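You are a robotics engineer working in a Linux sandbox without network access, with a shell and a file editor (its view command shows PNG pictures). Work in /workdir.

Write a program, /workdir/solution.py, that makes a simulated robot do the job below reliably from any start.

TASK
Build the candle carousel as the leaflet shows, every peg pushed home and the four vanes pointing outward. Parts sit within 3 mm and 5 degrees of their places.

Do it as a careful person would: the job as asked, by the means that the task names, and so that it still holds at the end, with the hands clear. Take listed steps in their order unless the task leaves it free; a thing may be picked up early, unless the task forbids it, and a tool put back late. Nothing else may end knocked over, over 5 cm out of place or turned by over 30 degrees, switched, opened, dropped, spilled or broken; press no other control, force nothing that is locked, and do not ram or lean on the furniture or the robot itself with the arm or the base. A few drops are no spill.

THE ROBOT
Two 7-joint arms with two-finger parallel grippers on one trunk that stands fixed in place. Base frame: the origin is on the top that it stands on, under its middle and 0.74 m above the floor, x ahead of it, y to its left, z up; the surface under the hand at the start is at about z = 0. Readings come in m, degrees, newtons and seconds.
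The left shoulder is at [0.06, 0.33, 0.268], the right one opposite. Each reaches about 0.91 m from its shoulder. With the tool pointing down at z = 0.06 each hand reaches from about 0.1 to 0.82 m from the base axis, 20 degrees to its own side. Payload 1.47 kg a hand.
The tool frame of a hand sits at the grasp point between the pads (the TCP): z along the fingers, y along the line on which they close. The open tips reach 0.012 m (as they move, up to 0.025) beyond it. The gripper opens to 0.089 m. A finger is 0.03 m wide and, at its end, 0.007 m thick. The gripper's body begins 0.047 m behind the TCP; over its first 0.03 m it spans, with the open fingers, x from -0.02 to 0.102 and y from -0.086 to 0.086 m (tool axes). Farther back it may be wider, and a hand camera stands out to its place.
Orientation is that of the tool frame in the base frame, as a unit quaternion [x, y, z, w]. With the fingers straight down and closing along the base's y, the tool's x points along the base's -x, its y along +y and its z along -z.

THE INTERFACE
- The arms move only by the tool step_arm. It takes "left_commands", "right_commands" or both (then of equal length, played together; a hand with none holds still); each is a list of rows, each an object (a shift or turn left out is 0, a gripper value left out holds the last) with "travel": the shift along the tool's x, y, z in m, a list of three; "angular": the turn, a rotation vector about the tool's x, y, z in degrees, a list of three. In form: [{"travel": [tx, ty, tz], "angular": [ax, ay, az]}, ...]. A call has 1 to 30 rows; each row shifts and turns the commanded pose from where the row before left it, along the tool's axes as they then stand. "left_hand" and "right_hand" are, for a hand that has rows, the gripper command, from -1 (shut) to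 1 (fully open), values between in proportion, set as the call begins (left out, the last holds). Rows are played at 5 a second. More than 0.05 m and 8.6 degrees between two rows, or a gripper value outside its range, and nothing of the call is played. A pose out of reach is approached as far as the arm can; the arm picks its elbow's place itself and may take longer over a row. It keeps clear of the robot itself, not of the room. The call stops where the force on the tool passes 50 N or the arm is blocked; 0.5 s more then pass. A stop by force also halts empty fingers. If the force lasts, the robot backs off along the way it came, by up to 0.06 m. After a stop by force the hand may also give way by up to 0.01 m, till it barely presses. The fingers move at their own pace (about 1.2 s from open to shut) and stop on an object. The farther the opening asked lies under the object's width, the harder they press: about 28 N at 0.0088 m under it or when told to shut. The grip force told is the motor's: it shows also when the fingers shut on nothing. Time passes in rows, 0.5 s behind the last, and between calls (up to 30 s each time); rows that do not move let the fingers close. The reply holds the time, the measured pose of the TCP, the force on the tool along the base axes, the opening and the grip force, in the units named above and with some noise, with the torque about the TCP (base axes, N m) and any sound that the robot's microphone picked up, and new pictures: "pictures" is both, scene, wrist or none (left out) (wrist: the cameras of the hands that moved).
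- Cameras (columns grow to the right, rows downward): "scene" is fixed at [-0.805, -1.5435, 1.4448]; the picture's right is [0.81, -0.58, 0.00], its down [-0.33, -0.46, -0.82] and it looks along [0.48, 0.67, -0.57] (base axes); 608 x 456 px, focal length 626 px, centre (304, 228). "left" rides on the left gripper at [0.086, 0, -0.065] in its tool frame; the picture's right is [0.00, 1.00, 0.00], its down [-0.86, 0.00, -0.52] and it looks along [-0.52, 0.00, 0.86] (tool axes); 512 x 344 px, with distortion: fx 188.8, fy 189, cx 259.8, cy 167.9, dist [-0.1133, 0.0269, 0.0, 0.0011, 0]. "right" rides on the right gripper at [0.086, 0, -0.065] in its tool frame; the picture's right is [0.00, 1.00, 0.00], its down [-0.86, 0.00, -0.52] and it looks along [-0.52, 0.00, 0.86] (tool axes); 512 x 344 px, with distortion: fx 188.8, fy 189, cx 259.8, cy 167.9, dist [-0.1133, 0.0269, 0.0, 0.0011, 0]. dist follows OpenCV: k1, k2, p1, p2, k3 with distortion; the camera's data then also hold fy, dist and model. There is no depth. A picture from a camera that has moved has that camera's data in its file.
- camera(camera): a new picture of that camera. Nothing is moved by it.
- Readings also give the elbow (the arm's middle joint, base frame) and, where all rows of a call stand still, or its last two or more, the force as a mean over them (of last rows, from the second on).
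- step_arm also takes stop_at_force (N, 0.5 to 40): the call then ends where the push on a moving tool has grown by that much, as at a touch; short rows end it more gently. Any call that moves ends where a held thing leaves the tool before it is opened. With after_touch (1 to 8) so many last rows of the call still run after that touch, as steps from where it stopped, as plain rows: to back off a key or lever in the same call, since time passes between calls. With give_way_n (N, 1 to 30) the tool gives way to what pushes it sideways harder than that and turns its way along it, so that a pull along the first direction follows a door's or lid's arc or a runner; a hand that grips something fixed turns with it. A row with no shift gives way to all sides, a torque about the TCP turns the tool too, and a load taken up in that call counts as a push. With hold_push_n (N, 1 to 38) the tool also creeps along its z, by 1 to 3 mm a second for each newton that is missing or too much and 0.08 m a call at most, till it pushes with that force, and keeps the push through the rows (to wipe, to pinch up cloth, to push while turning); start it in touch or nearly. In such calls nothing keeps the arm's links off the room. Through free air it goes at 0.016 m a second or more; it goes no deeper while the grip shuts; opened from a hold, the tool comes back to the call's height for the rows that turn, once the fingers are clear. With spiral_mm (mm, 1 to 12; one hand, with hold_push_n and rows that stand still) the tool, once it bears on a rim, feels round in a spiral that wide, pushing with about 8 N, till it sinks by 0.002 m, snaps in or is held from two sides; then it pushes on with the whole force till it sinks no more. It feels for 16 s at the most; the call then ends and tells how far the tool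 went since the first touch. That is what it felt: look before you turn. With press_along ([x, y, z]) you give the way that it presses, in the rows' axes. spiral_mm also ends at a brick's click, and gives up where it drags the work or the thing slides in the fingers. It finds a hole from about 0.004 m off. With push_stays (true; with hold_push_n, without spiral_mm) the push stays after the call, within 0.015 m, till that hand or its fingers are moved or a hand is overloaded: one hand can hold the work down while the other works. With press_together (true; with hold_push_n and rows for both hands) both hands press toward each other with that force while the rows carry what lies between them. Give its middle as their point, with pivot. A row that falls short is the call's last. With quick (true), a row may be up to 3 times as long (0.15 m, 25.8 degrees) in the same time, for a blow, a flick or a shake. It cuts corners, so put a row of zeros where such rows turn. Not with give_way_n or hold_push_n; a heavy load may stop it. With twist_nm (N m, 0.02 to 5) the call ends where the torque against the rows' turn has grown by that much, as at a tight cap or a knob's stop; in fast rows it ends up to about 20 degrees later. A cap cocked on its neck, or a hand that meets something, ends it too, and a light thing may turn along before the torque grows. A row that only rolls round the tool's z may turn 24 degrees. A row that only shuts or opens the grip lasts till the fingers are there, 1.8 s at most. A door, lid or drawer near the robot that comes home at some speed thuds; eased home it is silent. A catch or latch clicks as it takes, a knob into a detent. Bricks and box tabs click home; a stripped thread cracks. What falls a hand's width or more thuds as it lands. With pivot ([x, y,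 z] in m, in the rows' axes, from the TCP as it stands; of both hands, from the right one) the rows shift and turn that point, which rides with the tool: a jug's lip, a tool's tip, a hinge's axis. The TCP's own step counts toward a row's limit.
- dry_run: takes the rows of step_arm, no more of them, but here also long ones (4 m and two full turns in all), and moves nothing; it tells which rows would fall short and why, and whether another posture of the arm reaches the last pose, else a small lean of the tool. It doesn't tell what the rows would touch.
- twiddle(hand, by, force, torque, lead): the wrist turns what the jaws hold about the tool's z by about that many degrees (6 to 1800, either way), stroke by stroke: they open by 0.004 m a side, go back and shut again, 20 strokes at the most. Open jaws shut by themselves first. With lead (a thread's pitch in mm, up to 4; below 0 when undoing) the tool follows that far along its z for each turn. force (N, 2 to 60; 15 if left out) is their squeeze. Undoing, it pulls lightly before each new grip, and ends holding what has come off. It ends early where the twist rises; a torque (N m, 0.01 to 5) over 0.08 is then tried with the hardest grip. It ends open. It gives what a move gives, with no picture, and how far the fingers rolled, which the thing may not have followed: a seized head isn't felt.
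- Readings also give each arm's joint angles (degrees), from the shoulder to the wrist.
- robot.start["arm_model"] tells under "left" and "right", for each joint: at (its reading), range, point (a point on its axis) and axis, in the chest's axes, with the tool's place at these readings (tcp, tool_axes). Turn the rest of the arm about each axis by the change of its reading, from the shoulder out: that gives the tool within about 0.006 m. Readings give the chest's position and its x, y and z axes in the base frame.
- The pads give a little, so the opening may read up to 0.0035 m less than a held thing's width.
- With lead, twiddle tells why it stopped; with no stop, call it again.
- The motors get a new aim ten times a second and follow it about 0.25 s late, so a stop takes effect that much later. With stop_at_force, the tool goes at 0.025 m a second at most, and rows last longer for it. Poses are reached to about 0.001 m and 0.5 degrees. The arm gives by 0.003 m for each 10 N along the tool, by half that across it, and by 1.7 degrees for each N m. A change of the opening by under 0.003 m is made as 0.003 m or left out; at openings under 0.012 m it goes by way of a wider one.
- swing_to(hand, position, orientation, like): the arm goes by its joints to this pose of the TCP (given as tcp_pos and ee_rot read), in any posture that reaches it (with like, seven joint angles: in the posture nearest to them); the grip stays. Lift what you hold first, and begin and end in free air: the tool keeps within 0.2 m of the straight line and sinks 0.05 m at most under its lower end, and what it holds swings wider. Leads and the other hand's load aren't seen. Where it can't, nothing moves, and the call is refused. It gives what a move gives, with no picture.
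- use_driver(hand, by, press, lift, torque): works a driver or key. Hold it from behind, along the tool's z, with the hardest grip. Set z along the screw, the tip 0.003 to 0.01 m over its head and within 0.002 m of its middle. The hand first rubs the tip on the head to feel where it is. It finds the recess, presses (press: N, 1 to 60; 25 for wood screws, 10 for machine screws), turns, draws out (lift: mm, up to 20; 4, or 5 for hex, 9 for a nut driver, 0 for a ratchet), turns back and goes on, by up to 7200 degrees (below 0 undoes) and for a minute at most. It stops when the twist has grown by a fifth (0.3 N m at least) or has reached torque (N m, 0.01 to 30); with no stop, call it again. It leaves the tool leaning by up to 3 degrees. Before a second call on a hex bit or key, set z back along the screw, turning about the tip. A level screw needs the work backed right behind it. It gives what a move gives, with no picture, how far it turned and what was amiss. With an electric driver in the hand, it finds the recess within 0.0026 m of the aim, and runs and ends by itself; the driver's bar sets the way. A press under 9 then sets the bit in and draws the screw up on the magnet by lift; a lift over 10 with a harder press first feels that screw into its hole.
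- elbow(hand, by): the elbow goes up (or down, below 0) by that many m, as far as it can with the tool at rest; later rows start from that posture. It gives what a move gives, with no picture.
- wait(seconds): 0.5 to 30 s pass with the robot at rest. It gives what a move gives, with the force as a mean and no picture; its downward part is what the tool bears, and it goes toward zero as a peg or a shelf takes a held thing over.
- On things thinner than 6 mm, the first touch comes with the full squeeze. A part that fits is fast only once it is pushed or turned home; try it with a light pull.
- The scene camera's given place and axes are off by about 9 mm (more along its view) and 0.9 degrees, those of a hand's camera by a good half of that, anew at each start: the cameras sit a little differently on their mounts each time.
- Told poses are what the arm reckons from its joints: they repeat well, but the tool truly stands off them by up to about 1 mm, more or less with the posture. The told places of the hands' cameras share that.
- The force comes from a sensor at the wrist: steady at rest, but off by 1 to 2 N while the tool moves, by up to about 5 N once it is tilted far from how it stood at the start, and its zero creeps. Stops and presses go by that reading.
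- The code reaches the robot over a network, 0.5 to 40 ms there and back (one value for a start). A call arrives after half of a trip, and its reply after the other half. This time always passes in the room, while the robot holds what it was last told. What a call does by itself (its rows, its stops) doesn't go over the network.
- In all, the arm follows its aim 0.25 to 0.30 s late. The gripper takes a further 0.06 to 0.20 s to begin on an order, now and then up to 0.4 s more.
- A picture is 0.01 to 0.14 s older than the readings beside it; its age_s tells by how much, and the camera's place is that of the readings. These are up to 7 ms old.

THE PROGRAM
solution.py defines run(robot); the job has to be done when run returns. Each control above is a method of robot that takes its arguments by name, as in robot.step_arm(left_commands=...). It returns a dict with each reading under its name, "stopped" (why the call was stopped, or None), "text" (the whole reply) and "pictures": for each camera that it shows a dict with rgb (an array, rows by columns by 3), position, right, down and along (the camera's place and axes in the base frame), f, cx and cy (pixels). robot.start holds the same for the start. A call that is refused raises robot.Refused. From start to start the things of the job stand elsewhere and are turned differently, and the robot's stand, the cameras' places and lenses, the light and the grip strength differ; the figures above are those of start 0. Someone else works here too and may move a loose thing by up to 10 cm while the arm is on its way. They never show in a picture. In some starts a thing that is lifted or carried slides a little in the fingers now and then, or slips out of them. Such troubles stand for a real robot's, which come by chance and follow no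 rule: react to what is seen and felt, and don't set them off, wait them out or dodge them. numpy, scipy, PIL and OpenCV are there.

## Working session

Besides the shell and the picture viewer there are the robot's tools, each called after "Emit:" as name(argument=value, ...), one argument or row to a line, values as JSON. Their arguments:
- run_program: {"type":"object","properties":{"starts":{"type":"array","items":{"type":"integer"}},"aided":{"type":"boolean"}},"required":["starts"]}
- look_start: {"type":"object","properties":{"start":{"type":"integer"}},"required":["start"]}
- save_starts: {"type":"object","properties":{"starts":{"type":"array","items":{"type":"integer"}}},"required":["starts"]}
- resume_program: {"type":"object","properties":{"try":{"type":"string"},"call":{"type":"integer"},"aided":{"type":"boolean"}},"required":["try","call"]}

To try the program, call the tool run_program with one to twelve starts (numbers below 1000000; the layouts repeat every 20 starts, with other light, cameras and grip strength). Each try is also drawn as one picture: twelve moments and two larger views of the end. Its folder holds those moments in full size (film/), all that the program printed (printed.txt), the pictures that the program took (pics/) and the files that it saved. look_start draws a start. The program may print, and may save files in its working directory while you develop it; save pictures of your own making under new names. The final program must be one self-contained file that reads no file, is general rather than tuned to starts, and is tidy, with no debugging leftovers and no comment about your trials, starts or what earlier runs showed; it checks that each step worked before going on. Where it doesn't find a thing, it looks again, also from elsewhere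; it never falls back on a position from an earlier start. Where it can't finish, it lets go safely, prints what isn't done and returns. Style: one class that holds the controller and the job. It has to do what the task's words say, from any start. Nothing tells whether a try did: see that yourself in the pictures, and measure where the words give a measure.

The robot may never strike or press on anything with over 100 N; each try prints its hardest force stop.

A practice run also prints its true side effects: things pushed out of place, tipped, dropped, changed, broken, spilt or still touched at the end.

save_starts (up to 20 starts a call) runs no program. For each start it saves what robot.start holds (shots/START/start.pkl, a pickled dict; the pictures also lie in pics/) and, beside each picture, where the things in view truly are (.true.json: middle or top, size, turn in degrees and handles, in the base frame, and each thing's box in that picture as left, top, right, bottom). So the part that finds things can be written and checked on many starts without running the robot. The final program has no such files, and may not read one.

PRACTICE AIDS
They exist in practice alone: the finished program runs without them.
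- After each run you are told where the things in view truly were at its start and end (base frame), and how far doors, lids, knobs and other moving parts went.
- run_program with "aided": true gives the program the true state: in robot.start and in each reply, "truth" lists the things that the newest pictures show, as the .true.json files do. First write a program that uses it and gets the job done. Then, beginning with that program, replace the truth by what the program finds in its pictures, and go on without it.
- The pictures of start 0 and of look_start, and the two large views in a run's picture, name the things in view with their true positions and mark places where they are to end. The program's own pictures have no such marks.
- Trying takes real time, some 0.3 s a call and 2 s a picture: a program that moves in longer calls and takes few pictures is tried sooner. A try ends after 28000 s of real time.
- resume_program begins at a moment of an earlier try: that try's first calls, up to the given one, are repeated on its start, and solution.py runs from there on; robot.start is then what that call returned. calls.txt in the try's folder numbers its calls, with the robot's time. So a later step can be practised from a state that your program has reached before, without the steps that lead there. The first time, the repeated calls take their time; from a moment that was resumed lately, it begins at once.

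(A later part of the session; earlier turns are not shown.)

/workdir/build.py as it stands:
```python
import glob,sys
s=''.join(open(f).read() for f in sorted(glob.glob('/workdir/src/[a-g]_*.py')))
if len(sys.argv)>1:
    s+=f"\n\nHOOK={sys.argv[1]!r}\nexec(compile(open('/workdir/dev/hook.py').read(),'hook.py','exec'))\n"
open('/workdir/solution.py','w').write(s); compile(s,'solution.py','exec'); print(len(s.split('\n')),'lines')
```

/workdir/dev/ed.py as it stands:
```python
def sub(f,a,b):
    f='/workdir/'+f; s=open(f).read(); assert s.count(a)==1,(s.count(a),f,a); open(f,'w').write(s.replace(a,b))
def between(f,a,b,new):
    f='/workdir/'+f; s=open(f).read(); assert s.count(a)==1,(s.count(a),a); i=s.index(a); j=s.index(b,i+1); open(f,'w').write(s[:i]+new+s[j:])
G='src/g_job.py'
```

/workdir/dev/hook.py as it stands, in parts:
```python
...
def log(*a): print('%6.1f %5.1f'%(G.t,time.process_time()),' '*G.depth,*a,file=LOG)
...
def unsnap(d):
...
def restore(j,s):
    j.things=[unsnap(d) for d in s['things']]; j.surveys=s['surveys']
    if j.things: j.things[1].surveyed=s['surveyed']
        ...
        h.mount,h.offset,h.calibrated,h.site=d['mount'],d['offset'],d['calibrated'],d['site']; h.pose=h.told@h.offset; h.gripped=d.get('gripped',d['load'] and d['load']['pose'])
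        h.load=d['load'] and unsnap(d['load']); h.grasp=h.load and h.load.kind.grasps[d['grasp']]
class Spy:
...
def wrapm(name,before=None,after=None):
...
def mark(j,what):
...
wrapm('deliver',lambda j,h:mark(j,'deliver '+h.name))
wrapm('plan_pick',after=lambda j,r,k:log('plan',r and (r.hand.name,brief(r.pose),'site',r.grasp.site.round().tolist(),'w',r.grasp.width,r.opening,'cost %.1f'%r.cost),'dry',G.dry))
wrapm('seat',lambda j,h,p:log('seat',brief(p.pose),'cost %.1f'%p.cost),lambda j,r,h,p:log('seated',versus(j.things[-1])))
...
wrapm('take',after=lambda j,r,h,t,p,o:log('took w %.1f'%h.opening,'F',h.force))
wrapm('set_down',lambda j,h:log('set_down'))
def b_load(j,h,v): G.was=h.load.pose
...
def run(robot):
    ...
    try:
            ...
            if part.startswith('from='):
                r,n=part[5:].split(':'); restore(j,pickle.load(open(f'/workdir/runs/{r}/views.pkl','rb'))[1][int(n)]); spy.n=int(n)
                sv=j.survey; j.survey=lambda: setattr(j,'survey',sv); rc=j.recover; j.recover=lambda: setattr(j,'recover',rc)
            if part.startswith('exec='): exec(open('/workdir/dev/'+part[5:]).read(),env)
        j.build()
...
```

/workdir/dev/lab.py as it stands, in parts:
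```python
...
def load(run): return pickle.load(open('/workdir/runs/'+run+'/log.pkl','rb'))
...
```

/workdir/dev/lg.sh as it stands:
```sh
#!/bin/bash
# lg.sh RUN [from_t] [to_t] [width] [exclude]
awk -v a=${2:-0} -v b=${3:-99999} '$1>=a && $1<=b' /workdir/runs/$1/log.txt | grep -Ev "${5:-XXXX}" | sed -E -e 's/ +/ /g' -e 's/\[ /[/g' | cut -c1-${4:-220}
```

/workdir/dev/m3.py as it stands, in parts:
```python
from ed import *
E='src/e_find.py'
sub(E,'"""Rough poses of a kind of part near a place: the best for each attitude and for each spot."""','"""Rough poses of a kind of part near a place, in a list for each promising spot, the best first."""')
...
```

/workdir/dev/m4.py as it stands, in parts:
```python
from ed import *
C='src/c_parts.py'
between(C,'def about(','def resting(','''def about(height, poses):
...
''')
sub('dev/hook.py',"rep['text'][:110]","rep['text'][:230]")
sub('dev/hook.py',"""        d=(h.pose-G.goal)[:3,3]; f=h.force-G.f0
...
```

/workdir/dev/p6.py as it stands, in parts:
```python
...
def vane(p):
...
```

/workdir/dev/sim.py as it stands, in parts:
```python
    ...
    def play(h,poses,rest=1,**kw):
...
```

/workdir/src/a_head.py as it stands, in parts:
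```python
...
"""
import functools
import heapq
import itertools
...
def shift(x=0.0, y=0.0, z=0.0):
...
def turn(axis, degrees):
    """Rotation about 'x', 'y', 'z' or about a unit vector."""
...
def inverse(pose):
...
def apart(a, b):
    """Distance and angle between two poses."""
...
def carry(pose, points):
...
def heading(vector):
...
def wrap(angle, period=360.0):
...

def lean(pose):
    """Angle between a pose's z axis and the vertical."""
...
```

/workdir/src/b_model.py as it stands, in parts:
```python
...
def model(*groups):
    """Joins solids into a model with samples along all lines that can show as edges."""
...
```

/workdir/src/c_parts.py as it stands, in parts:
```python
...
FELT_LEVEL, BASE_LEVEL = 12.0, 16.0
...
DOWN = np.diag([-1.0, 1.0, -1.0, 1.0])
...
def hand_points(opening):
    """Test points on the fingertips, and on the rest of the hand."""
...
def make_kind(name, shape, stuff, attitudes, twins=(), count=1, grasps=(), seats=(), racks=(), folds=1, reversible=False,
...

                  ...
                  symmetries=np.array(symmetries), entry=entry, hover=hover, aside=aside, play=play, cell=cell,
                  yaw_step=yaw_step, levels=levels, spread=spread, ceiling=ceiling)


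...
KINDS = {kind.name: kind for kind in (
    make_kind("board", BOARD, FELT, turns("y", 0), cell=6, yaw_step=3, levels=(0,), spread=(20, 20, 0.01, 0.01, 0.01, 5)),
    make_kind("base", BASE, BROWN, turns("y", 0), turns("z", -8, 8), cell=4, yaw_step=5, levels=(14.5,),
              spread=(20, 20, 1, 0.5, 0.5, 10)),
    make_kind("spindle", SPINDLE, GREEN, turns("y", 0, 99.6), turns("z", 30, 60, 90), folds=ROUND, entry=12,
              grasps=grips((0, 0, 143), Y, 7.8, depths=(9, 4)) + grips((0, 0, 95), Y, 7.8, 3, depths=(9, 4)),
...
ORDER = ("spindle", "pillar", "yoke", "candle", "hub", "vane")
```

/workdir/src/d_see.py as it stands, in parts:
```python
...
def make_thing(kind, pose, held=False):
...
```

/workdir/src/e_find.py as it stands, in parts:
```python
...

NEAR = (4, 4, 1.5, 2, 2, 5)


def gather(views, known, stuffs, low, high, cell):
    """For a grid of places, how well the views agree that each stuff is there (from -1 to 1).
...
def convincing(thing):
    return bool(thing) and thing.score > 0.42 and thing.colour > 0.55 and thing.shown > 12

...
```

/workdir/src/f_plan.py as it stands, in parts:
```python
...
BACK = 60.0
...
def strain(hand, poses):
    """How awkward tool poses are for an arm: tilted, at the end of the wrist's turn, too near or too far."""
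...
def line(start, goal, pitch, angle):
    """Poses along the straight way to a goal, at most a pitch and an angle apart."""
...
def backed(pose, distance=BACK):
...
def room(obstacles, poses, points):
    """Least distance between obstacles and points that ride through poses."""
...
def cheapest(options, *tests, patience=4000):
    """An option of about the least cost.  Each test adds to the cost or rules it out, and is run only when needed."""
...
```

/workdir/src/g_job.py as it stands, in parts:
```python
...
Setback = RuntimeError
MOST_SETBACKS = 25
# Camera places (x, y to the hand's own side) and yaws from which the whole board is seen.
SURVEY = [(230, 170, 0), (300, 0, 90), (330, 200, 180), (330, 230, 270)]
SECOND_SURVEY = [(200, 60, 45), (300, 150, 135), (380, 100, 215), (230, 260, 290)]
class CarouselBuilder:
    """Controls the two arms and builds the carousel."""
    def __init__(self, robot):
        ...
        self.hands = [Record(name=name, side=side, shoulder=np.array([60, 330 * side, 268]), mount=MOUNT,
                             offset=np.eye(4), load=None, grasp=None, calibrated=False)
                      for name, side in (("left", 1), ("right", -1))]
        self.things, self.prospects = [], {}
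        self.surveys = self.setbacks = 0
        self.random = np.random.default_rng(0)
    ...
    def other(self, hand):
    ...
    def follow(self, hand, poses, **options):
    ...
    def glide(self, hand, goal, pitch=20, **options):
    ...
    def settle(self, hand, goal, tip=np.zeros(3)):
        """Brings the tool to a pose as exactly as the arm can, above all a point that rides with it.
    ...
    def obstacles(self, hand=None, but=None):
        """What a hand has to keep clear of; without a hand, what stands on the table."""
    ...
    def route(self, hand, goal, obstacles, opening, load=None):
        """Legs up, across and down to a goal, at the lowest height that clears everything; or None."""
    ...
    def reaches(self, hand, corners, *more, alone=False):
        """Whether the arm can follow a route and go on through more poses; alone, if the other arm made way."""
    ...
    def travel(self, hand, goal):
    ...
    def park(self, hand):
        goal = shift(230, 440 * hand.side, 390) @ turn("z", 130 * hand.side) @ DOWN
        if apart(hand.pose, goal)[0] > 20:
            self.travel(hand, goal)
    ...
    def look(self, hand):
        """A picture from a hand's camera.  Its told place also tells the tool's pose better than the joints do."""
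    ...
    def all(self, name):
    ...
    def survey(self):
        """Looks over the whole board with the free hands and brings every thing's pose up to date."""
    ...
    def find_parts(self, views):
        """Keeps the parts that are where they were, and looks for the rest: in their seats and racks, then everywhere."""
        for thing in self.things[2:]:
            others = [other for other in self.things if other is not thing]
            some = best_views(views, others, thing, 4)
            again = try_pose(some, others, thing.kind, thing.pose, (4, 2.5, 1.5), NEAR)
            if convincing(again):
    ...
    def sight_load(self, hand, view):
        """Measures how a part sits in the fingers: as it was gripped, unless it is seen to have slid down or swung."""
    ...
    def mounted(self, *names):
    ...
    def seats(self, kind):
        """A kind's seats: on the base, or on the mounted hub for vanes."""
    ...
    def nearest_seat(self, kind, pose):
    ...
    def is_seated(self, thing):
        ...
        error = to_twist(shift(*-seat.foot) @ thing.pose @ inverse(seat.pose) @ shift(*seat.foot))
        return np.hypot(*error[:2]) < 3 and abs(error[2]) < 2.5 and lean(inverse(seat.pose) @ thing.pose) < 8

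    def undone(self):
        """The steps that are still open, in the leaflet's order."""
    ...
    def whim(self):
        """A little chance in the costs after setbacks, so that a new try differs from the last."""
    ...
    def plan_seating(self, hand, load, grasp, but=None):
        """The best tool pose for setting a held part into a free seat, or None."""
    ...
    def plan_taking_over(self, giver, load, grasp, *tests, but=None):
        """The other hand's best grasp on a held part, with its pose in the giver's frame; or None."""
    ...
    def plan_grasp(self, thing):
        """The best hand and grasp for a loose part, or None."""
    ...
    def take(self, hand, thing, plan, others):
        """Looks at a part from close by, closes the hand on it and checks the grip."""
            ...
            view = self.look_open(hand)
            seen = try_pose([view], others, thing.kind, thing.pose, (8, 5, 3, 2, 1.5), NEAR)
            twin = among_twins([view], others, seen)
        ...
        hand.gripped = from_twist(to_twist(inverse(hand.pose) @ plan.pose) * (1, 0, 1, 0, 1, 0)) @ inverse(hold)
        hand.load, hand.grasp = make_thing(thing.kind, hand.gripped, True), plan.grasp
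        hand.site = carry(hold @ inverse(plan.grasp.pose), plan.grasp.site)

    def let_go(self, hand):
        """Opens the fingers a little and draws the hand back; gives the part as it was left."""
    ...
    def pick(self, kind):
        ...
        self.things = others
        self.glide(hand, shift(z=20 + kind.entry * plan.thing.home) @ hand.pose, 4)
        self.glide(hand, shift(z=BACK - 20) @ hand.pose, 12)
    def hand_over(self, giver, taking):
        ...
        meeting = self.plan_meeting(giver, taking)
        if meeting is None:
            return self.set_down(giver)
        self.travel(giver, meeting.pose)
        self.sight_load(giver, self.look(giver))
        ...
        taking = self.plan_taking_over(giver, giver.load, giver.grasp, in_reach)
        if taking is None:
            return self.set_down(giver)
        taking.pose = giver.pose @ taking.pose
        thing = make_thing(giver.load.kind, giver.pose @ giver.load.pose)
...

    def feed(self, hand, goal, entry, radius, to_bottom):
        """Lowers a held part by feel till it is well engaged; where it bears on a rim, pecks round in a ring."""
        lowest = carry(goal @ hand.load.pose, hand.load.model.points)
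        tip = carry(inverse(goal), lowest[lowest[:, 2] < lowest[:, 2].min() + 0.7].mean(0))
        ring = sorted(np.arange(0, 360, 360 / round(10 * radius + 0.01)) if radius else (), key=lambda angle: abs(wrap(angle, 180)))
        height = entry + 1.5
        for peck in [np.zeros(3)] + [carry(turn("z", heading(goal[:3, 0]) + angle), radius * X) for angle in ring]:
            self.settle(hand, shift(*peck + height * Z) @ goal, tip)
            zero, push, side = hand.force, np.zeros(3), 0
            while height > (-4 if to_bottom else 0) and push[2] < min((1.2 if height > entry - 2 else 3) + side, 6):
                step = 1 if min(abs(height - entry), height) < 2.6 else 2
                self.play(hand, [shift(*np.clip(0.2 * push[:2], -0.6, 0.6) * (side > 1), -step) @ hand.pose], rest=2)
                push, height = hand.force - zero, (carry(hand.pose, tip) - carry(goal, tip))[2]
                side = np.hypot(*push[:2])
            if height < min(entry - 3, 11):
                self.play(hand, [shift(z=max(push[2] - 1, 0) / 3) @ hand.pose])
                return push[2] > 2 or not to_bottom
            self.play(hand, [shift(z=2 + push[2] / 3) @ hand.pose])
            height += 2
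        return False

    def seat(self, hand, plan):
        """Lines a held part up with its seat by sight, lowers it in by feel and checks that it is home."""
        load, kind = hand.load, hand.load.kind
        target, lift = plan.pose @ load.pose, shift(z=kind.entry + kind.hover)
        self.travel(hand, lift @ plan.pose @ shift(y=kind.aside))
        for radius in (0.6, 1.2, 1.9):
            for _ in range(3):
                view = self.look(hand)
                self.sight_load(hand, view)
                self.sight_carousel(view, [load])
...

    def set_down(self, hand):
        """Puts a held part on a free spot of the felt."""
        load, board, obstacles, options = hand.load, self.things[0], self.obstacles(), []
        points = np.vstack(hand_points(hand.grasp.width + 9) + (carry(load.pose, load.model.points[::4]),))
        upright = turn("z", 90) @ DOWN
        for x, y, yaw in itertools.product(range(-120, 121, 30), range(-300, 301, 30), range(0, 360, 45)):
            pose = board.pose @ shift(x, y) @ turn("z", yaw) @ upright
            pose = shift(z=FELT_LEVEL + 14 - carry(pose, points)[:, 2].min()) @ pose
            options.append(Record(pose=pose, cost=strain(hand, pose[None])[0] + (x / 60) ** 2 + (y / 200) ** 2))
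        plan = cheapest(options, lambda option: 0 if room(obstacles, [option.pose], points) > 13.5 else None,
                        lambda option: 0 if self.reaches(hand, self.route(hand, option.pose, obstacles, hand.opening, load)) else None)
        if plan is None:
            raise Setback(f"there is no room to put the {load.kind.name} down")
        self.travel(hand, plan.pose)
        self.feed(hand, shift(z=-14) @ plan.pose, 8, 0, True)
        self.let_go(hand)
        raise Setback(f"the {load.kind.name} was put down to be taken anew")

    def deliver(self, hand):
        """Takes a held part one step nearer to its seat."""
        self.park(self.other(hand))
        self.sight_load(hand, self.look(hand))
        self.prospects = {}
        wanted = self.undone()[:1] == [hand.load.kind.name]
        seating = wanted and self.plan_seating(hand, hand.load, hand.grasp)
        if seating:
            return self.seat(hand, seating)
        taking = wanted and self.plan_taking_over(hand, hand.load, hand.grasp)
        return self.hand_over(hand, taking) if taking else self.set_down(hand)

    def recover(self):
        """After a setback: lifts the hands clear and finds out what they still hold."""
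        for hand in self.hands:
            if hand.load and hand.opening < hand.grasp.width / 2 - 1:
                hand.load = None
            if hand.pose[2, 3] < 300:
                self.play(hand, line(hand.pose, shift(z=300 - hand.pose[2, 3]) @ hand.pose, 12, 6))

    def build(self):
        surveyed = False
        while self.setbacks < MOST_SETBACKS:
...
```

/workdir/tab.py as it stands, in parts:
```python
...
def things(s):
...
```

```bash
cd /workdir; for r in 020_start5 020_start7; do bash dev/lg.sh $r 600 1400 420 "      " | grep -E "feed|seen|load|seated|sight |took" | cut -d' ' -f4- | sed -E 's/base [^;]*; spindle[^;]*;//' ; done | head -90
```

```text
took w 14.0 F [0.3 0.4 -0.1]
load candle [281 162 109] yaw 0 tilt 0.4 err [-0.2 -3.0 0.4] true -90/1.0 sc 0.83 n 49 c 0.88 moved [0.3 -0.1 0.3 0.1 0.2 -0.0]
load candle [379 -20 94] yaw -45 tilt 2.4 err [-0.0 -2.1 0.6] true -135/1.0 sc 0.85 n 45 c 0.86 moved [-0.5 0.2 -1.0 0.1 2.4 -0.0]
sight base [326 23 28] yaw -90 tilt 0.1 err [1.1 -2.0 0.0] true -90/0.0 sc 0.65 n 362 c 0.86 ; spindle [327 23 118] yaw -120 tilt 0.6 err [2.1 -1.6 0.4] true -120/0.0 sc 0.75 n 134 c 0.85
load candle [379 -21 93] yaw -45 tilt 0.1 err [-0.4 -2.0 1.0] true -135/3.0 sc 0.84 n 49 c 0.87 moved [0.0 0.0 0.0 0.0 0.0 -0.0]
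sight base [326 23 28] yaw -90 tilt 0.1 err [0.9 -1.9 -0.2] true -90/0.0 sc 0.65 n 370 c 0.86 ; spindle [327 23 118] yaw -120 tilt 0.5 err [1.8 -1.5 0.2] true -120/0.0 sc 0.74 n 148 c 0.85
feed True [1:-0.2,0.6] (0.1,0.2,0.6|0.0,-0.5,2.0) (0.1,0.4,0.6|-0.3,-0.4,3.5) (0.1,0.1,0.7|-1.0,0.3,5.7) (0.1,0.2,0.7|-0.4,-0.2,3.8)
sight base [326 23 28] yaw -90 tilt 0.1 err [1.0 -1.8 -0.3] true -90/0.0 sc 0.64 n 332 c 0.86 ; spindle [327 23 118] yaw -119 tilt 0.3 err [1.6 -1.7 0.2] true -120/0.0 sc 0.79 n 208 c 0.85
seated candle [378 -21 66] yaw -45 tilt 0.4 err [0.9 -1.7 -0.2] true -135/0.0 sc 0.80 n 50 c 0.88
took w 57.1 F [-0.4 -0.1 -0.1]
load hub [440 -89 84] yaw 90 tilt 0.3 err [0.3 0.7 3.3] true -90/0.0 sc 0.92 n 265 c 0.96 moved [0.0 0.6 0.0 -0.2 0.1 0.3]
load hub [328 23 257] yaw -45 tilt 0.1 err [2.4 0.3 3.0] true 135/0.0 sc 0.89 n 262 c 0.92 moved [-0.1 -0.0 0.1 -0.0 -0.1 0.0]
sight base [327 25 29] yaw -90 tilt 0.1 err [1.8 -0.2 0.6] true -90/0.0 sc 0.64 n 247 c 0.86 ; spindle [327 25 119] yaw -120 tilt 0.2 err [2.0 -0.1 1.1] true -120/0.0 sc 0.76 n 112 c 0.85
feed True [6:-0.2,-0.0]
feed True [5:-0.1,-0.2] (-0.1,-0.4,10.7|0.4,0.1,1.7) (0.0,-0.3,8.6|0.3,0.0,3.0) (-0.0,0.1,8.0|0.5,-0.3,4.2) (0.2,0.1,7.9|0.6,-0.2,2.7)
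sight base [327 25 29] yaw -90 tilt 0.1 err [1.8 -0.3 0.5] true -90/0.0 sc 0.63 n 251 c 0.86 ; spindle [326 25 119] yaw -119 tilt 0.2 err [1.4 -0.1 1.0] true -120/0.0 sc 0.76 n 92 c 0.85
seated hub [327 24 194] yaw -45 tilt 0.3 err [1.6 -0.7 1.5] true 136/0.0 sc 0.88 n 216 c 0.93
took w 12.0 F [-0.7 0.1 -0.3]
load vane [327 -203 90] yaw -90 tilt 6.9 err [1.1 0.1 2.6] true -90/6.0 sc 0.76 n 31 c 0.91 moved [0.1 -0.1 -2.4 0.1 1.2 -0.0]
load vane [284 -18 233] yaw -135 tilt 0.3 err [1.9 -0.2 2.7] true -135/2.0 sc 0.67 n 29 c 0.90 moved [-0.0 0.1 -0.0 -0.0 -0.1 0.1]
sight  hub [327 25 195] yaw -44 tilt 0.2 err [2.0 -0.3 2.0] true 136/0.0 sc 0.88 n 259 c 0.93
feed True [3:-0.1,0.0] (-0.1,0.2,14.6|-0.4,-0.1,2.7) [3:0.5,-0.0] (0.3,0.1,0.7|-0.0,-0.2,1.3) (0.6,0.1,0.7|-0.2,-0.3,2.8) (1.1,0.2,0.7|-0.3,-0.2,4.4) (1.4,0.2,0.6|-0.4,-0.2,2.9)
sight  hub [327 23 195] yaw -45 tilt 0.6 err [1.6 -0.6 1.5] true 135/1.0 sc 0.85 n 184 c 0.93
seated vane [283 -20 203] yaw -135 tilt 3.5 err [1.3 -1.4 1.1] true -135/3.0 sc 0.66 n 85 c 0.88
took w 12.0 F [-0.2 0.1 -0.4]
load vane [387 -203 89] yaw -90 tilt 6.6 err [1.6 -0.0 1.3] true -90/6.0 sc 0.74 n 31 c 0.94 moved [0.2 0.2 -2.1 -0.2 1.1 0.3]
load vane [371 -21 232] yaw -45 tilt 0.5 err [0.9 0.8 1.6] true -45/0.0 sc 0.61 n 35 c 0.94 moved [-0.0 0.0 -0.0 -0.0 0.0 0.0]
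sight  hub [326 24 194] yaw -44 tilt 0.8 err [1.4 0.5 1.5] true 135/1.0 sc 0.85 n 224 c 0.93
feed True [2:0.1,-0.1] (-0.0,-0.6,0.7|-0.3,-0.2,2.7) (0.2,-0.9,0.6|-0.5,-0.0,4.8) (-0.5,-1.0,0.5|-0.2,-0.1,2.9)
sight  hub [327 24 194] yaw -44 tilt 0.7 err [1.7 0.2 1.3] true 136/1.0 sc 0.81 n 159 c 0.93
seated vane [371 -19 203] yaw -44 tilt 3.4 err [1.7 0.2 0.9] true -44/3.0 sc 0.82 n 93 c 0.93
took w 12.0 F [-0.1 0.0 -0.6]
load vane [447 -203 90] yaw -90 tilt 7.4 err [1.7 1.0 2.6] true -90/6.0 sc 0.73 n 32 c 0.93 moved [0.2 0.2 -2.5 -0.1 1.9 0.2]
load vane [285 67 232] yaw 136 tilt 0.7 err [1.8 -0.9 2.8] true 137/2.0 sc 0.69 n 29 c 0.96 moved [-0.0 0.0 -0.0 -0.0 0.0 0.0]
sight  hub [326 23 194] yaw -44 tilt 0.7 err [1.1 -0.6 1.0] true 136/1.0 sc 0.74 n 164 c 0.93
feed False [6:-0.0,0.1] (-0.1,0.2,15.2|-0.3,0.1,2.0) [6:0.5,0.1] (0.5,0.4,15.5|-0.5,0.2,1.6) [6:-0.5,-0.0] (-0.5,-0.0,15.4|-0.3,-0.4,1.5) [8:-0.1,0.5] (-0.4,0.7,15.2|-0.4,0.1,1.9) [1:-0.4,0.7] (-0.5,1.1,15.5|-0.3,-0.1,2.3) [6:-0.2,-0.6] (-0.1,-0.2,15.3|-0.0,0.3,2.1) [2:0.3,-0.6] (0.3,-0.7,15.6|-0.1,0.3,1.1) (0.3,-0.5,15.5|-0.4,0.2,2.5)
load vane [282 67 232] yaw 136 tilt 0.7 err [1.7 -1.2 2.3] true 136/2.0 sc 0.69 n 32 c 0.96 moved [-0.0 -0.0 -0.0 0.0 -0.0 -0.0]
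sight  hub [327 24 194] yaw -45 tilt 0.5 err [0.5 -0.5 1.0] true 135/1.0 sc 0.73 n 171 c 0.93
False (0.0,0.5,15.7|-0.3,0.1,1.2) (-0.0,0.4,15.7|-0.2,0.1,1.1) [3:0.1,-0.1] (0.0,0.0,15.6|-0.5,0.3,2.5) [2:1.1,0.1] (1.0,0.4,15.9|-0.5,0.3,2.8) [5:-1.2,-0.0] (-1.5,0.0,16.0|-0.3,0.6,2.2) [3:0.9,0.6] (1.0,0.8,15.9|-0.3,0.4,2.3) [8:-1.0,0.2] (-0.9,0.2,15.9|-0.4,0.1,2.8) [2:-1.1,-0.5] (-0.9,-0.2,15.7|-0.2,0.7,2.2) (-1.1,-0.0,15.6|-0.3,0.7,3.4) [1:0.9,-0.5] (0.6,-0.2,15.8|-0.4,0.2,2.8) (0.7,-0.7,17.5|-0
vane [282 67 232] yaw 135 tilt 0.6 err [2.3 -1.3 2.1] true 135/2.0 sc 0.68 n 31 c 0.96 moved [0.0 0.0 0.0 -0.0 -0.0 0.0]
 hub [327 23 194] yaw -46 tilt 0.5 err [0.7 -0.7 1.1] true 134/1.0 sc 0.74 n 175 c 0.93
True (-0.0,0.3,15.9|-0.1,0.3,1.1) (0.1,-0.0,15.9|-0.1,0.1,1.0) [2:0.1,-0.0] (-0.1,0.2,15.8|-0.3,0.3,2.8) [4:1.8,0.1] (1.3,0.6,2.1|0.1,0.4,1.3) (1.3,0.7,2.1|0.0,0.4,2.6) (1.1,1.2,2.0|0.0,0.1,4.4) (1.0,0.5,2.0|0.3,0.5,2.6)
 hub [326 24 194] yaw -45 tilt 0.4 err [0.6 -0.3 0.5] true 134/1.0 sc 0.61 n 102 c 0.93
vane [283 68 203] yaw 134 tilt 2.9 err [0.6 0.5 -0.1] true 134/3.0 sc 0.80 n 91 c 0.95
w 7.3 F [0.2 -0.6 -1.0]
vane [135 -177 73] yaw 142 tilt 170.3 err [1.1 -0.9 0.8] true 141/168.0 sc 0.80 n 162 c 0.93 moved [0.0 0.7 -0.6 0.2 -2.2 -0.0]
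vane [287 30 337] yaw -180 tilt 76.1 err [1.1 -0.6 -0.3] true -179/73.0 sc 0.75 n 130 c 0.97 moved [-0.1 0.1 -0.1 -0.1 0.0 0.0]
w 12.0 F [0.5 0.6 -0.7]
vane [286 30 338] yaw -180 tilt 75.3 err [0.1 -1.6 -0.0] true -180/74.0 sc 0.76 n 43 c 0.97 moved [-0.3 -0.2 -0.7 0.1 -0.2 0.0]
vane [370 67 232] yaw 44 tilt 0.6 err [2.2 -0.4 -0.6] true 44/1.0 sc 0.80 n 42 c 0.97 moved [0.0 0.2 -0.0 -0.1 -0.0 0.1]
 hub [326 22 194] yaw -45 tilt 0.4 err [1.0 -1.5 0.6] true 134/1.0 sc 0.54 n 120 c 0.93
True [4:0.0,-0.1] (0.3,-0.7,-1.3|-0.5,0.1,1.0) (0.2,-0.5,-1.4|-0.7,0.0,2.2) (0.0,0.3,-1.3|-0.6,-0.1,3.8) (0.0,0.3,-1.3|-0.6,-0.1,3.9)
 hub [326 24 194] yaw -45 tilt 0.9 err [1.4 -1.4 0.5] true 134/0.0 sc 0.44 n 67 c 0.93
vane [370 67 202] yaw 44 tilt 3.0 err [2.0 -1.3 -0.9] true 44/3.0 sc 0.85 n 100 c 0.95
feed True [5:-0.6,0.2] (-0.4,0.5,0.4|-0.4,-0.1,2.8) (-0.2,0.6,0.4|-0.9,-0.6,5.0) (-0.2,0.6,0.4|-0.6,-0.4,2.6)
sight base [277 13 28] yaw 145 tilt 0.2 err [0.6 0.4 -0.4] true -35/0.0 sc 0.69 n 345 c 0.90 ; spindle [277 13 118] yaw -5 tilt 0.1 err [0.5 0.4 0.1] true -125/0.0 sc 0.82 n 236 c 0.87
seated candle [283 -54 66] yaw -95 tilt 0.6 err [0.8 0.6 -0.2] true 174/0.0 sc 0.85 n 46 c 0.82
took w 58.0 F [-0.3 -0.1 0.4]
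load hub [439 -90 84] yaw -90 tilt 0.2 err [-1.4 -0.6 1.7] true -90/0.0 sc 0.90 n 297 c 0.95 moved [0.3 0.6 0.4 0.1 0.2 0.2]
load hub [277 12 256] yaw -171 tilt 0.6 err [0.8 -0.7 1.9] true -171/1.0 sc 0.69 n 296 c 0.62 moved [-0.0 0.0 0.0 -0.0 -0.1 -0.0]
sight base [276 12 28] yaw 145 tilt 0.1 err [0.5 -1.3 -0.1] true -35/0.0 sc 0.59 n 228 c 0.90 ; spindle [276 12 118] yaw -5 tilt 0.1 err [0.3 -1.4 0.3] true -125/0.0 sc 0.78 n 107 c 0.87
feed True [3:0.0,0.2]
feed True [4:-0.1,0.2] (0.3,0.1,1.6|-0.4,0.0,1.2) (0.4,0.1,1.6|-0.5,0.0,3.1) (0.8,-0.1,1.6|-0.6,0.1,4.7) (0.8,-0.0,1.5|-0.4,-0.2,3.2)
sight base [276 12 28] yaw 145 tilt 0.1 err [0.3 -1.4 -0.1] true -35/0.0 sc 0.63 n 222 c 0.90 ; spindle [276 12 118] yaw -5 tilt 0.0 err [0.3 -1.3 0.4] true -125/0.0 sc 0.75 n 87 c 0.87
seated hub [276 12 194] yaw -170 tilt 0.1 err [0.3 -0.8 1.0] true -170/0.0 sc 0.76 n 252 c 0.83
took w 12.0 F [-0.1 -0.2 0.1]
load vane [385 -204 88] yaw -90 tilt 6.5 err [-0.0 0.2 2.3] true -91/6.0 sc 0.66 n 37 c 0.90 moved [0.2 -0.1 -2.8 0.2 1.5 -0.1]
load vane [287 -49 232] yaw -80 tilt 0.6 err [-0.9 0.1 2.1] true -80/2.0 sc 0.58 n 32 c 0.77 moved [-0.0 -0.0 -0.0 0.0 -0.0 0.0]
sight  hub [276 13 195] yaw -170 tilt 0.2 err [0.2 -0.4 1.6] true -170/0.0 sc 0.84 n 279 c 0.83
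feed True [5:-0.2,-0.1] (0.2,-0.2,0.9|-0.1,-0.2,1.0) (0.3,-0.3,0.8|-0.2,-0.4,2.8) (0.7,-0.9,0.8|-0.5,-0.4,4.4) (0.2,-0.1,0.8|-0.4,-0.2,3.1)
sight  hub [277 11 194] yaw -168 tilt 0.5 err [-0.5 -0.9 0.9] true -168/1.0 sc 0.79 n 222 c 0.83
seated vane [289 -49 203] yaw -78 tilt 2.9 err [0.1 -1.1 0.9] true -78/3.0 sc 0.76 n 92 c 0.92
took w 12.0 F [-0.7 -0.2 0.4]
load vane [445 -205 88] yaw -90 tilt 6.4 err [-0.8 -0.7 1.5] true -91/6.0 sc 0.69 n 38 c 0.93 moved [0.2 -0.1 -2.1 0.2 1.1 -0.1]
load vane [218 -4 232] yaw -168 tilt 0.1 err [-0.2 -1.5 1.5] true -169/2.0 sc 0.68 n 44 c 0.92 moved [0.0 0.1 0.0 -0.0 0.1 -0.0]
sight  hub [277 10 194] yaw -168 tilt 1.1 err [-0.2 -1.6 1.4] true -168/1.0 sc 0.85 n 236 c 0.83
feed True [3:0.0,0.2] (-0.2,0.1,0.5|-0.1,0.2,2.6) (-0.1,0.6,0.3|-0.3,0.1,4.4) (-0.1,0.6,0.3|-0.6,0.2,4.5)
sight  hub [276 10 194] yaw -169 tilt 0.9 err [-0.2 -1.6 0.6] true -168/1.0 sc 0.82 n 177 c 0.83
seated vane [216 -2 202] yaw -168 tilt 3.5 err [-0.3 -1.4 0.3] true -168/3.0 sc 0.81 n 112 c 0.93
!! pick RuntimeError('no vane is in sight that a hand can take')
!! pick RuntimeError('no vane is in sight that a hand can take')
took w 12.0 F [-0.6 -0.5 0.5]
load vane [325 -205 90] yaw -90 tilt 6.2 err [-0.3 -1.9 2.1] true -90/6.0 sc 0.77 n 12 c 0.90 moved [0.8 0.0 -1.3 0.0 -0.7 -0.0]
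sight_load RuntimeError('the vane is not seen in the fingers')
```

```bash
cd /workdir/dev; cat > /tmp/e.py <<'EOF'
import sys; sys.path.insert(0,'/workdir/dev')
from ed import *
E='src/e_find.py'
sub(E,'''NEAR = (4, 4, 1.5, 2, 2, 5)


''','')
sub(E,'thing.shown > 12','thing.shown > (5 if thing.held else 12)')
sub('src/c_parts.py','spread=spread, ceiling=ceiling)','spread=spread, ceiling=ceiling,\n                  near=np.array(spread) * (0.5, 0.5, 0.4, 0.2, 0.2, 0.33))')
sub(G,'(4, 2.5, 1.5), NEAR)','(4, 2.5, 1.5), thing.kind.near)')
sub(G,'(8, 5, 3, 2, 1.5), NEAR)','(8, 5, 3, 2, 1.5), thing.kind.near)')
sub('src/a_head.py','''def lean(pose):''','''def flat(pose):
    """A pose's place and heading on the table."""
    return shift(*pose[:2, 3]) @ turn("z", heading(pose[:3, 0]))


def lean(pose):''')
sub('src/a_head.py','import functools\n','import contextlib\nimport functools\n')
sub(G,'''        goal = shift(230, 440 * hand.side, 390) @ turn("z", 130 * hand.side) @ DOWN
''','''        """Takes a hand out of the other's way; one with a load stays over the table."""
        x, y = (300, 340) if hand.load else (230, 440)
        goal = shift(x, y * hand.side, 390) @ turn("z", 130 * hand.side) @ DOWN
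''')
sub(G,'''        for thing in self.things[2:]:
            thing.home = self.is_seated(thing)
''','''        for name in ORDER:
            for thing in self.all(name):
                thing.home = self.is_seated(thing)
        for hub in self.mounted("hub") if self.mounted("vane") else ():
            blades = [carry(inverse(hub.pose) @ vane.pose, vane.model.middle) for vane in self.mounted("vane")]
            hub.pose = hub.pose @ turn("z", np.mean([wrap(heading(blade), 90) for blade in blades]))
''')
sub(G,'''        return np.hypot(*error[:2]) < 3 and abs''','''        sway = 3 + 0.04 * thing.kind.seats[0][2, 3]
        return np.hypot(*error[:2]) < sway and abs''')
sub(G,'''        hand.load, hand.grasp = make_thing(thing.kind, hand.gripped, True), plan.grasp
''','''        hand.load, hand.grasp, hand.tries = make_thing(thing.kind, hand.gripped, True), plan.grasp, 0
''')
sub(G,'shift(z=20 + kind.entry * plan.thing.home)','shift(z=20)')
between(G,'    def feed(','    def seat(','''    def feed(self, hand, goal, entry, radius, to_bottom):
        """Lowers a held part by feel till it is well engaged; where it bears on a rim, pecks round in a ring.

        The camera errs mostly along its line of sight, so the height of the first touch tells where to centre the ring.
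        """
        lowest = carry(goal @ hand.load.pose, hand.load.model.points)
        tip = carry(inverse(goal), lowest[lowest[:, 2] < lowest[:, 2].min() + 0.7].mean(0))
        sight = goal[:3, :3] @ (hand.mount[:3, 3] - tip)
        angles = sorted(np.linspace(0, 360, round(10 * radius), endpoint=False), key=lambda angle: abs(wrap(angle, 180)))
        pecks = [np.zeros(3)] + [carry(turn("z", heading(sight) + angle), radius * X) for angle in angles]
        height, centre = entry + 1.5, None
        while pecks:
            self.settle(hand, shift(*pecks.pop(0) + height * Z) @ goal, tip)
            zero, push, side = hand.force, np.zeros(3), 0
            while height > (-4 if to_bottom else 0) and push[2] < min((1.2 if height > entry - 2 else 3) + side, 6):
                step = 1 if min(abs(height - entry), height) < 2.6 else 2
                self.play(hand, [shift(*np.clip(0.2 * push[:2], -0.6, 0.6) * (side > 1), -step) @ hand.pose], rest=2)
                push, height = hand.force - zero, (carry(hand.pose, tip) - carry(goal, tip))[2]
                side = np.hypot(*push[:2])
            if height < min(entry - 3, 11):
                self.play(hand, [shift(z=max(push[2] - 1, 0) / 3) @ hand.pose])
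                return push[2] > 2 or not to_bottom
            if centre is None and abs(height - entry) < 3 and side < 1:
                centre = (height - entry + 0.2) * sight * (1, 1, 0) / max(sight[2], 60)
                pecks = [centre + peck for peck in [np.zeros(3)] + pecks if np.linalg.norm(centre + peck) > 0.3]
            self.play(hand, [shift(z=2 + push[2] / 3) @ hand.pose])
            height += 2
        return False

''')
sub(G,'''        if meeting is None:
            return self.set_down(giver)
''','''        if meeting is None:
            raise Setback(f"the hands cannot meet over the {giver.load.kind.name}")
''')
sub(G,'''        if taking is None:
            return self.set_down(giver)
''','''        if taking is None:
            raise Setback(f"the {taker.name} hand cannot take the {giver.load.kind.name} over")
''')
f='/workdir/'+G; s=open(f).read(); i=s.index('    def set_down(')
open(f,'w').write(s[:i]+'''    def set_down(self, hand):
        """Puts a held part on a free spot of the felt, well away from the carousel."""
        load, (board, base), obstacles, options = hand.load, self.things[:2], self.obstacles(), []
        points = np.vstack(hand_points(hand.grasp.width + 9) + (carry(load.pose, load.model.points[::4]),))
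        for x, y, yaw in itertools.product(range(-120, 121, 30), range(-300, 301, 30), range(0, 360, 45)):
            pose = board.pose @ shift(x, y) @ turn("z", yaw) @ DOWN
            pose = shift(z=FELT_LEVEL + 16 - carry(pose, points)[:, 2].min()) @ pose
            cost = strain(hand, pose[None])[0] + (x / 80) ** 2 + (y / 250) ** 2 + 600 / apart(flat(pose), base.pose)[0]
            options.append(Record(pose=pose, cost=cost + self.whim()))

        def has_room(option):
            return 0 if room(obstacles, [option.pose, shift(z=BACK) @ option.pose], points) > 15.5 else None

        def in_reach(option):
            corners = self.route(hand, shift(z=BACK) @ option.pose, obstacles, hand.opening, load)
            return 0 if self.reaches(hand, corners, option.pose) else None

        plan = cheapest(options, has_room, in_reach)
        if plan is None:
            raise Setback(f"there is no room to put the {load.kind.name} down")
        self.travel(hand, shift(z=BACK) @ plan.pose)
        with contextlib.suppress(Setback):
            self.glide(hand, plan.pose, 5, stop_at_force=4)
            self.feed(hand, shift(z=-16) @ plan.pose, 8, 0, True)
        self.let_go(hand)

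    def deliver(self, hand):
        """Takes a held part one step nearer to its seat.  After some failures it is put down, to be taken anew."""
        name, self.prospects = hand.load.kind.name, {}
        self.park(self.other(hand))
        hand.tries += 1
        if hand.tries <= 3 and self.undone()[0] == name:
            self.sight_load(hand, self.look(hand))
            seating = self.plan_seating(hand, hand.load, hand.grasp)
            if seating:
                return self.seat(hand, seating)
            taking = self.plan_taking_over(hand, hand.load, hand.grasp)
            if taking:
                return self.hand_over(hand, taking)
        self.set_down(hand)
        raise Setback(f"the {name} had to be put down")

    def true_rotor(self):
        """Moves the hub back if the rotor has turned or the tower leans; tells whether that was needed."""
        hub = self.all("hub")[0]
        correction = flat(self.nearest_seat(hub.kind, hub.pose).pose) @ inverse(flat(hub.pose))
        blades = [carry(vane.pose, vane.model.middle) for vane in self.all("vane")]
        if np.linalg.norm(carry(correction, blades) - blades, axis=1).max() < 2 or self.truings == MOST_TRUINGS:
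            return False
        self.truings += 1
        for hand in self.hands:
            self.park(hand)
        hub.home = False
        plan = self.plan_grasp(hub)
        hub.home = True
        if plan is None or plan.grasp.handovers:
            return False
        self.take(plan.hand, hub, plan, [thing for thing in self.things if thing is not hub])
        try:
            goal = correction @ plan.hand.pose
            self.follow(plan.hand, line(plan.hand.pose, goal, 1, 1))
            self.settle(plan.hand, goal)
        finally:
            self.let_go(plan.hand)
        return True

    # -------------------------------------------------------------- the whole job

    def recover(self):
        """Finds out what the hands still hold, and takes them clear: empty ones back the way they came."""
        for hand in self.hands:
            if hand.load and hand.opening < hand.grasp.width / 2 - 1:
                hand.load = None
        for hand in sorted(self.hands, key=lambda hand: bool(hand.load)):
            tips = hand_points(round(hand.opening))[0]
            if not hand.load and room(self.obstacles(hand), [hand.pose], tips) < 25:
                self.play(hand, line(hand.pose, backed(hand.pose), 10, 6))
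            if hand.pose[2, 3] < 260:
                self.play(hand, line(hand.pose, shift(z=260 - hand.pose[2, 3]) @ hand.pose, 12, 6))

    def attempt(self):
        """Looks at how things stand and does what is open; tells whether there was nothing left to do."""
        self.recover()
        self.survey()
        if not self.undone():
            return not self.true_rotor()
        while self.undone():
            holder = next((hand for hand in self.hands if hand.load), None)
            if holder:
                self.deliver(holder)
            else:
                self.pick(KINDS[self.undone()[0]])
        return False

    def build(self):
        troubles, done = (Setback, self.robot.Refused, np.linalg.LinAlgError), False
        while not done and self.setbacks < MOST_SETBACKS:
            try:
                done = self.attempt()
            except troubles as why:
                print(f"Setback: {why}.")
                self.setbacks += 1
        for hand in self.hands:
            with contextlib.suppress(*troubles):
                self.recover()
                if hand.load:
                    self.set_down(hand)
                self.park(hand)
        print("Not done: " + ", ".join(self.undone()) + "." if self.undone() else "The carousel is built.")


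def run(robot):
    CarouselBuilder(robot).build()
''')
sub(G,'MOST_SETBACKS = 25\n','MOST_SETBACKS = 25\nMOST_TRUINGS = 3\n')
sub(G,'self.surveys = self.setbacks = 0','self.surveys = self.setbacks = self.truings = 0')
sub(G,'grasp=None, calibrated=False)','grasp=None, tries=0, calibrated=False)')
sub('dev/hook.py',"wrapm('set_down',","wrapm('true_rotor',lambda j:mark(j,'true'),lambda j,r:log('truing',r))\nwrapm('set_down',")
sub('dev/hook.py',"h.load=d['load'] and unsnap(d['load']); h.grasp","h.tries=0; h.load=d['load'] and unsnap(d['load']); h.grasp")
sub('dev/hook.py',"'w',r.grasp.width,r.opening,","'w',r.grasp.width,r.opening,'ho',r.grasp.handovers,")
EOF
python3 /tmp/e.py; grep -n "flat" ../src/*.py | head -20; (timeout 570 python3 sim.py 0 1 3 4 5 6 7 8 > /tmp/a.txt 2>&1 &  timeout 570 python3 sim.py 9 10 12 13 14 15 17 > /tmp/b.txt 2>&1; wait); cat /tmp/a.txt /tmp/b.txt
```

```text
../src/a_head.py:91:def flat(pose):
../src/b_model.py:41:    flats = [solid for solid in solids if hasattr(solid, "corners")]
../src/b_model.py:62:    for solid in flats:
../src/b_model.py:75:                  stuff=[solid.stuff for solid in cones + flats], points=points,
../src/b_model.py:103:    """Depths at which rays enter a convex solid with flat faces, and the normals there."""
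../src/b_model.py:118:        return np.flatnonzero(directions @ ball > np.sqrt(ball @ ball - radius ** 2)
../src/b_model.py:157:    close = np.flatnonzero((np.abs(local - shape.middle) < shape.half + limit).all(1))
../src/d_see.py:40:        shadow = np.flatnonzero((np.abs(y) < opening / 2 + 3) & (z < finger_reach(opening) + 6))
../src/d_see.py:70:    flat = cv2.undistortPoints(grid[:, None], np.array([[fx, 0, cx], [0, fy, cy], [0, 0, 1]]), np.array(bend))[:, 0]
../src/d_see.py:71:    return unit(np.c_[flat, np.ones(len(flat))]).reshape(*size, 3)
../src/d_see.py:81:    flat = pixels.reshape(-1, 2).astype(np.float32)
../src/d_see.py:82:    padded = np.resize(flat, (len(flat) // 1024 + 1, 1024, 2))
../src/d_see.py:84:    return values.reshape(-1, *image.shape[2:])[:len(flat)].reshape(*pixels.shape[:-1], *image.shape[2:])
../src/d_see.py:109:    keep = np.flatnonzero(within(view, pixels, 4) & (pitch > 0.2))
../src/d_see.py:122:    good = np.flatnonzero(good)
../src/e_find.py:21:        seen = np.flatnonzero(within(view, pixels))
../src/e_find.py:69:        near = np.flatnonzero(np.linalg.norm(seeds - seeds[scores.max((0, 1, 3)).argmax()], axis=1) * cell < 0.5 * margin)
../src/e_find.py:92:            covered = np.flatnonzero(own.owner == 0)
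../src/g_job.py:584:            cost = strain(hand, pose[None])[0] + (x / 80) ** 2 + (y / 250) ** 2 + 600 / apart(flat(pose), base.pose)[0]
../src/g_job.py:622:        correction = flat(self.nearest_seat(hub.kind, hub.pose).pose) @ inverse(flat(hub.pose))
0 spL0/0:3 piL1/0:4 piL15/15:2 yoL1/0:6 caL15/15:5 caL15/15:4 caL14/15:4 caL14/15:5 huR1/0:6 vaR3/0:7 vaR3/0:9 vaR3/0:8 vaR46[x72]>H17/0:52 cpu 28
1 spL0/0:3 piL0/0:4 piL15/15:4 yoL1/0:6 caL16/15:5 caL15/15:4 caL15/15:4 caL14/15:7 huR16/15:8 vaR4/0:8 vaR3/0:12 vaR3/0:10 vaR42[x72]>H24/0:48 cpu 31
3 spL0/0:3 piL1/0:4 piL15/15:2 yoL0/0:6 caL16/15:5 caL15/15:4 caL15/15:4 caL14/15:5 huR1/0:5 vaR3/0:7 vaR3/0:12 vaR3/0:9 vaL15/0:14 cpu 26
4 spL0/0:3 piL0/0:4 piL15/15:2 yoL3/0:7 caL15/15:5 caL14/15:4 caL15/15:4 caL15/15:5 huR1/0:5 vaR53[x72]>H16/0:57 vaR3/0:13 vaR2/0:9 vaR41[x72]>H19/0:36 cpu 27
5 spL0/0:3 piL0/0:4 piL15/15:2 yoL1/0:6 caL15/15:5 caL15/15:4 caL15/15:4 caL15/15:5 huR1/0:6 vaR3/0:8 vaR3/0:10 vaR2/0:9 vaR20[x0]>H27/15:41 cpu 26
6 spL0/0:3 piL0/0:4 piL15/15:2 yoL0/0:6 caL16/15:5 caL15/15:4 caL15/15:4 caL14/15:5 huR1/0:6 vaR3/0:8 vaR3/0:14 vaR31/15:23 vaR3/0:20 cpu 27
7 spL0/0:3 piL0/0:4 piL15/15:2 yoL0/0:6 caL15/15:3 caL15/15:4 caL14/15:4 caL15/15:3 huR1/0:6 vaR3/0:11 vaR3/0:8 vaR13/0:11 vaR3/0:8 cpu 16
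8 spL0/0:3 piL0/0:4 piL15/15:2 yoL0/0:6 caL15/15:5 caL15/15:4 caL15/15:4 caL14/15:5 huR1/0:6 vaR3/0:8 vaR3/0:10 vaR3/0:9 vaR25/15:26 cpu 22
9 spL0/0:4 piL0/0:4 piL15/15:2 yoL0/0:5 caL14/15:4 caL15/15:4 caL15/15:4 caL15/15:5 huR16/15:7 vaR18/15:13 vaR3/0:16 vaR32/0:22 vaR3/0:21 cpu 21
10 spL0/0:3 piL0/0:4 piL15/15:2 yoL0/0:6 caL15/15:5 caL15/15:4 caL14/15:4 caL15/15:5 huR1/0:6 vaR3/0:8 vaR3/0:14 vaR13/0:12 vaR3/0:22 cpu 24
12 spL0/0:3 piL0/0:4 piL15/15:2 yoL1/0:11 caL15/15:5 caL15/15:4 caL15/15:4 caL15/15:5 huR1/0:6 vaR54[x72]>H16/0:62 vaR3/0:9 vaR3/0:9 vaR39[x72]>H18/0:38 cpu 27
13 spL0/0:3 piL0/0:4 piL15/15:2 yoL2/0:6 caL15/15:4 caL15/15:4 caL15/15:4 caL14/15:5 huL1/0:8 vaR6/0:10 vaR3/0:10 vaR20/15:16 vaR3/0:13 cpu 21
14 spL0/0:3 piL0/0:4 piL15/15:2 yoL2/0:20 caL16/15:5 caL15/15:4 caL15/15:4 caL15/15:5 huR1/0:6 vaR44[x72]>H19/0:52 vaR3/0:13 vaR2/0:10 vaL6/0:15 cpu 28
15 spL0/0:3 piL0/0:4 piL15/15:2 yoL0/0:6 caL15/15:5 caL14/15:4 caL15/15:4 caL15/15:5 huR1/0:7 vaR3/0:8 vaR2/0:10 vaR2/0:10 vaR29/15:30 cpu 24
17 spL0/0:4 piL15/15:3 piL0/0:4 yoL1/0:6 caL14/15:4 caL15/15:4 caR15/15:6 caL14/15:7 huR1/0:6 vaR3/0:21 vaR3/0:11 vaR44[x72]>H24/0:47 vaR12/15:30 cpu 39
```

```bash
cd /workdir; sed -i 's/def flat(pose)/def footprint(pose)/' src/a_head.py; sed -i 's/\bflat(/footprint(/g' src/g_job.py; python3 build.py most=5
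```

```text
1651 lines
```

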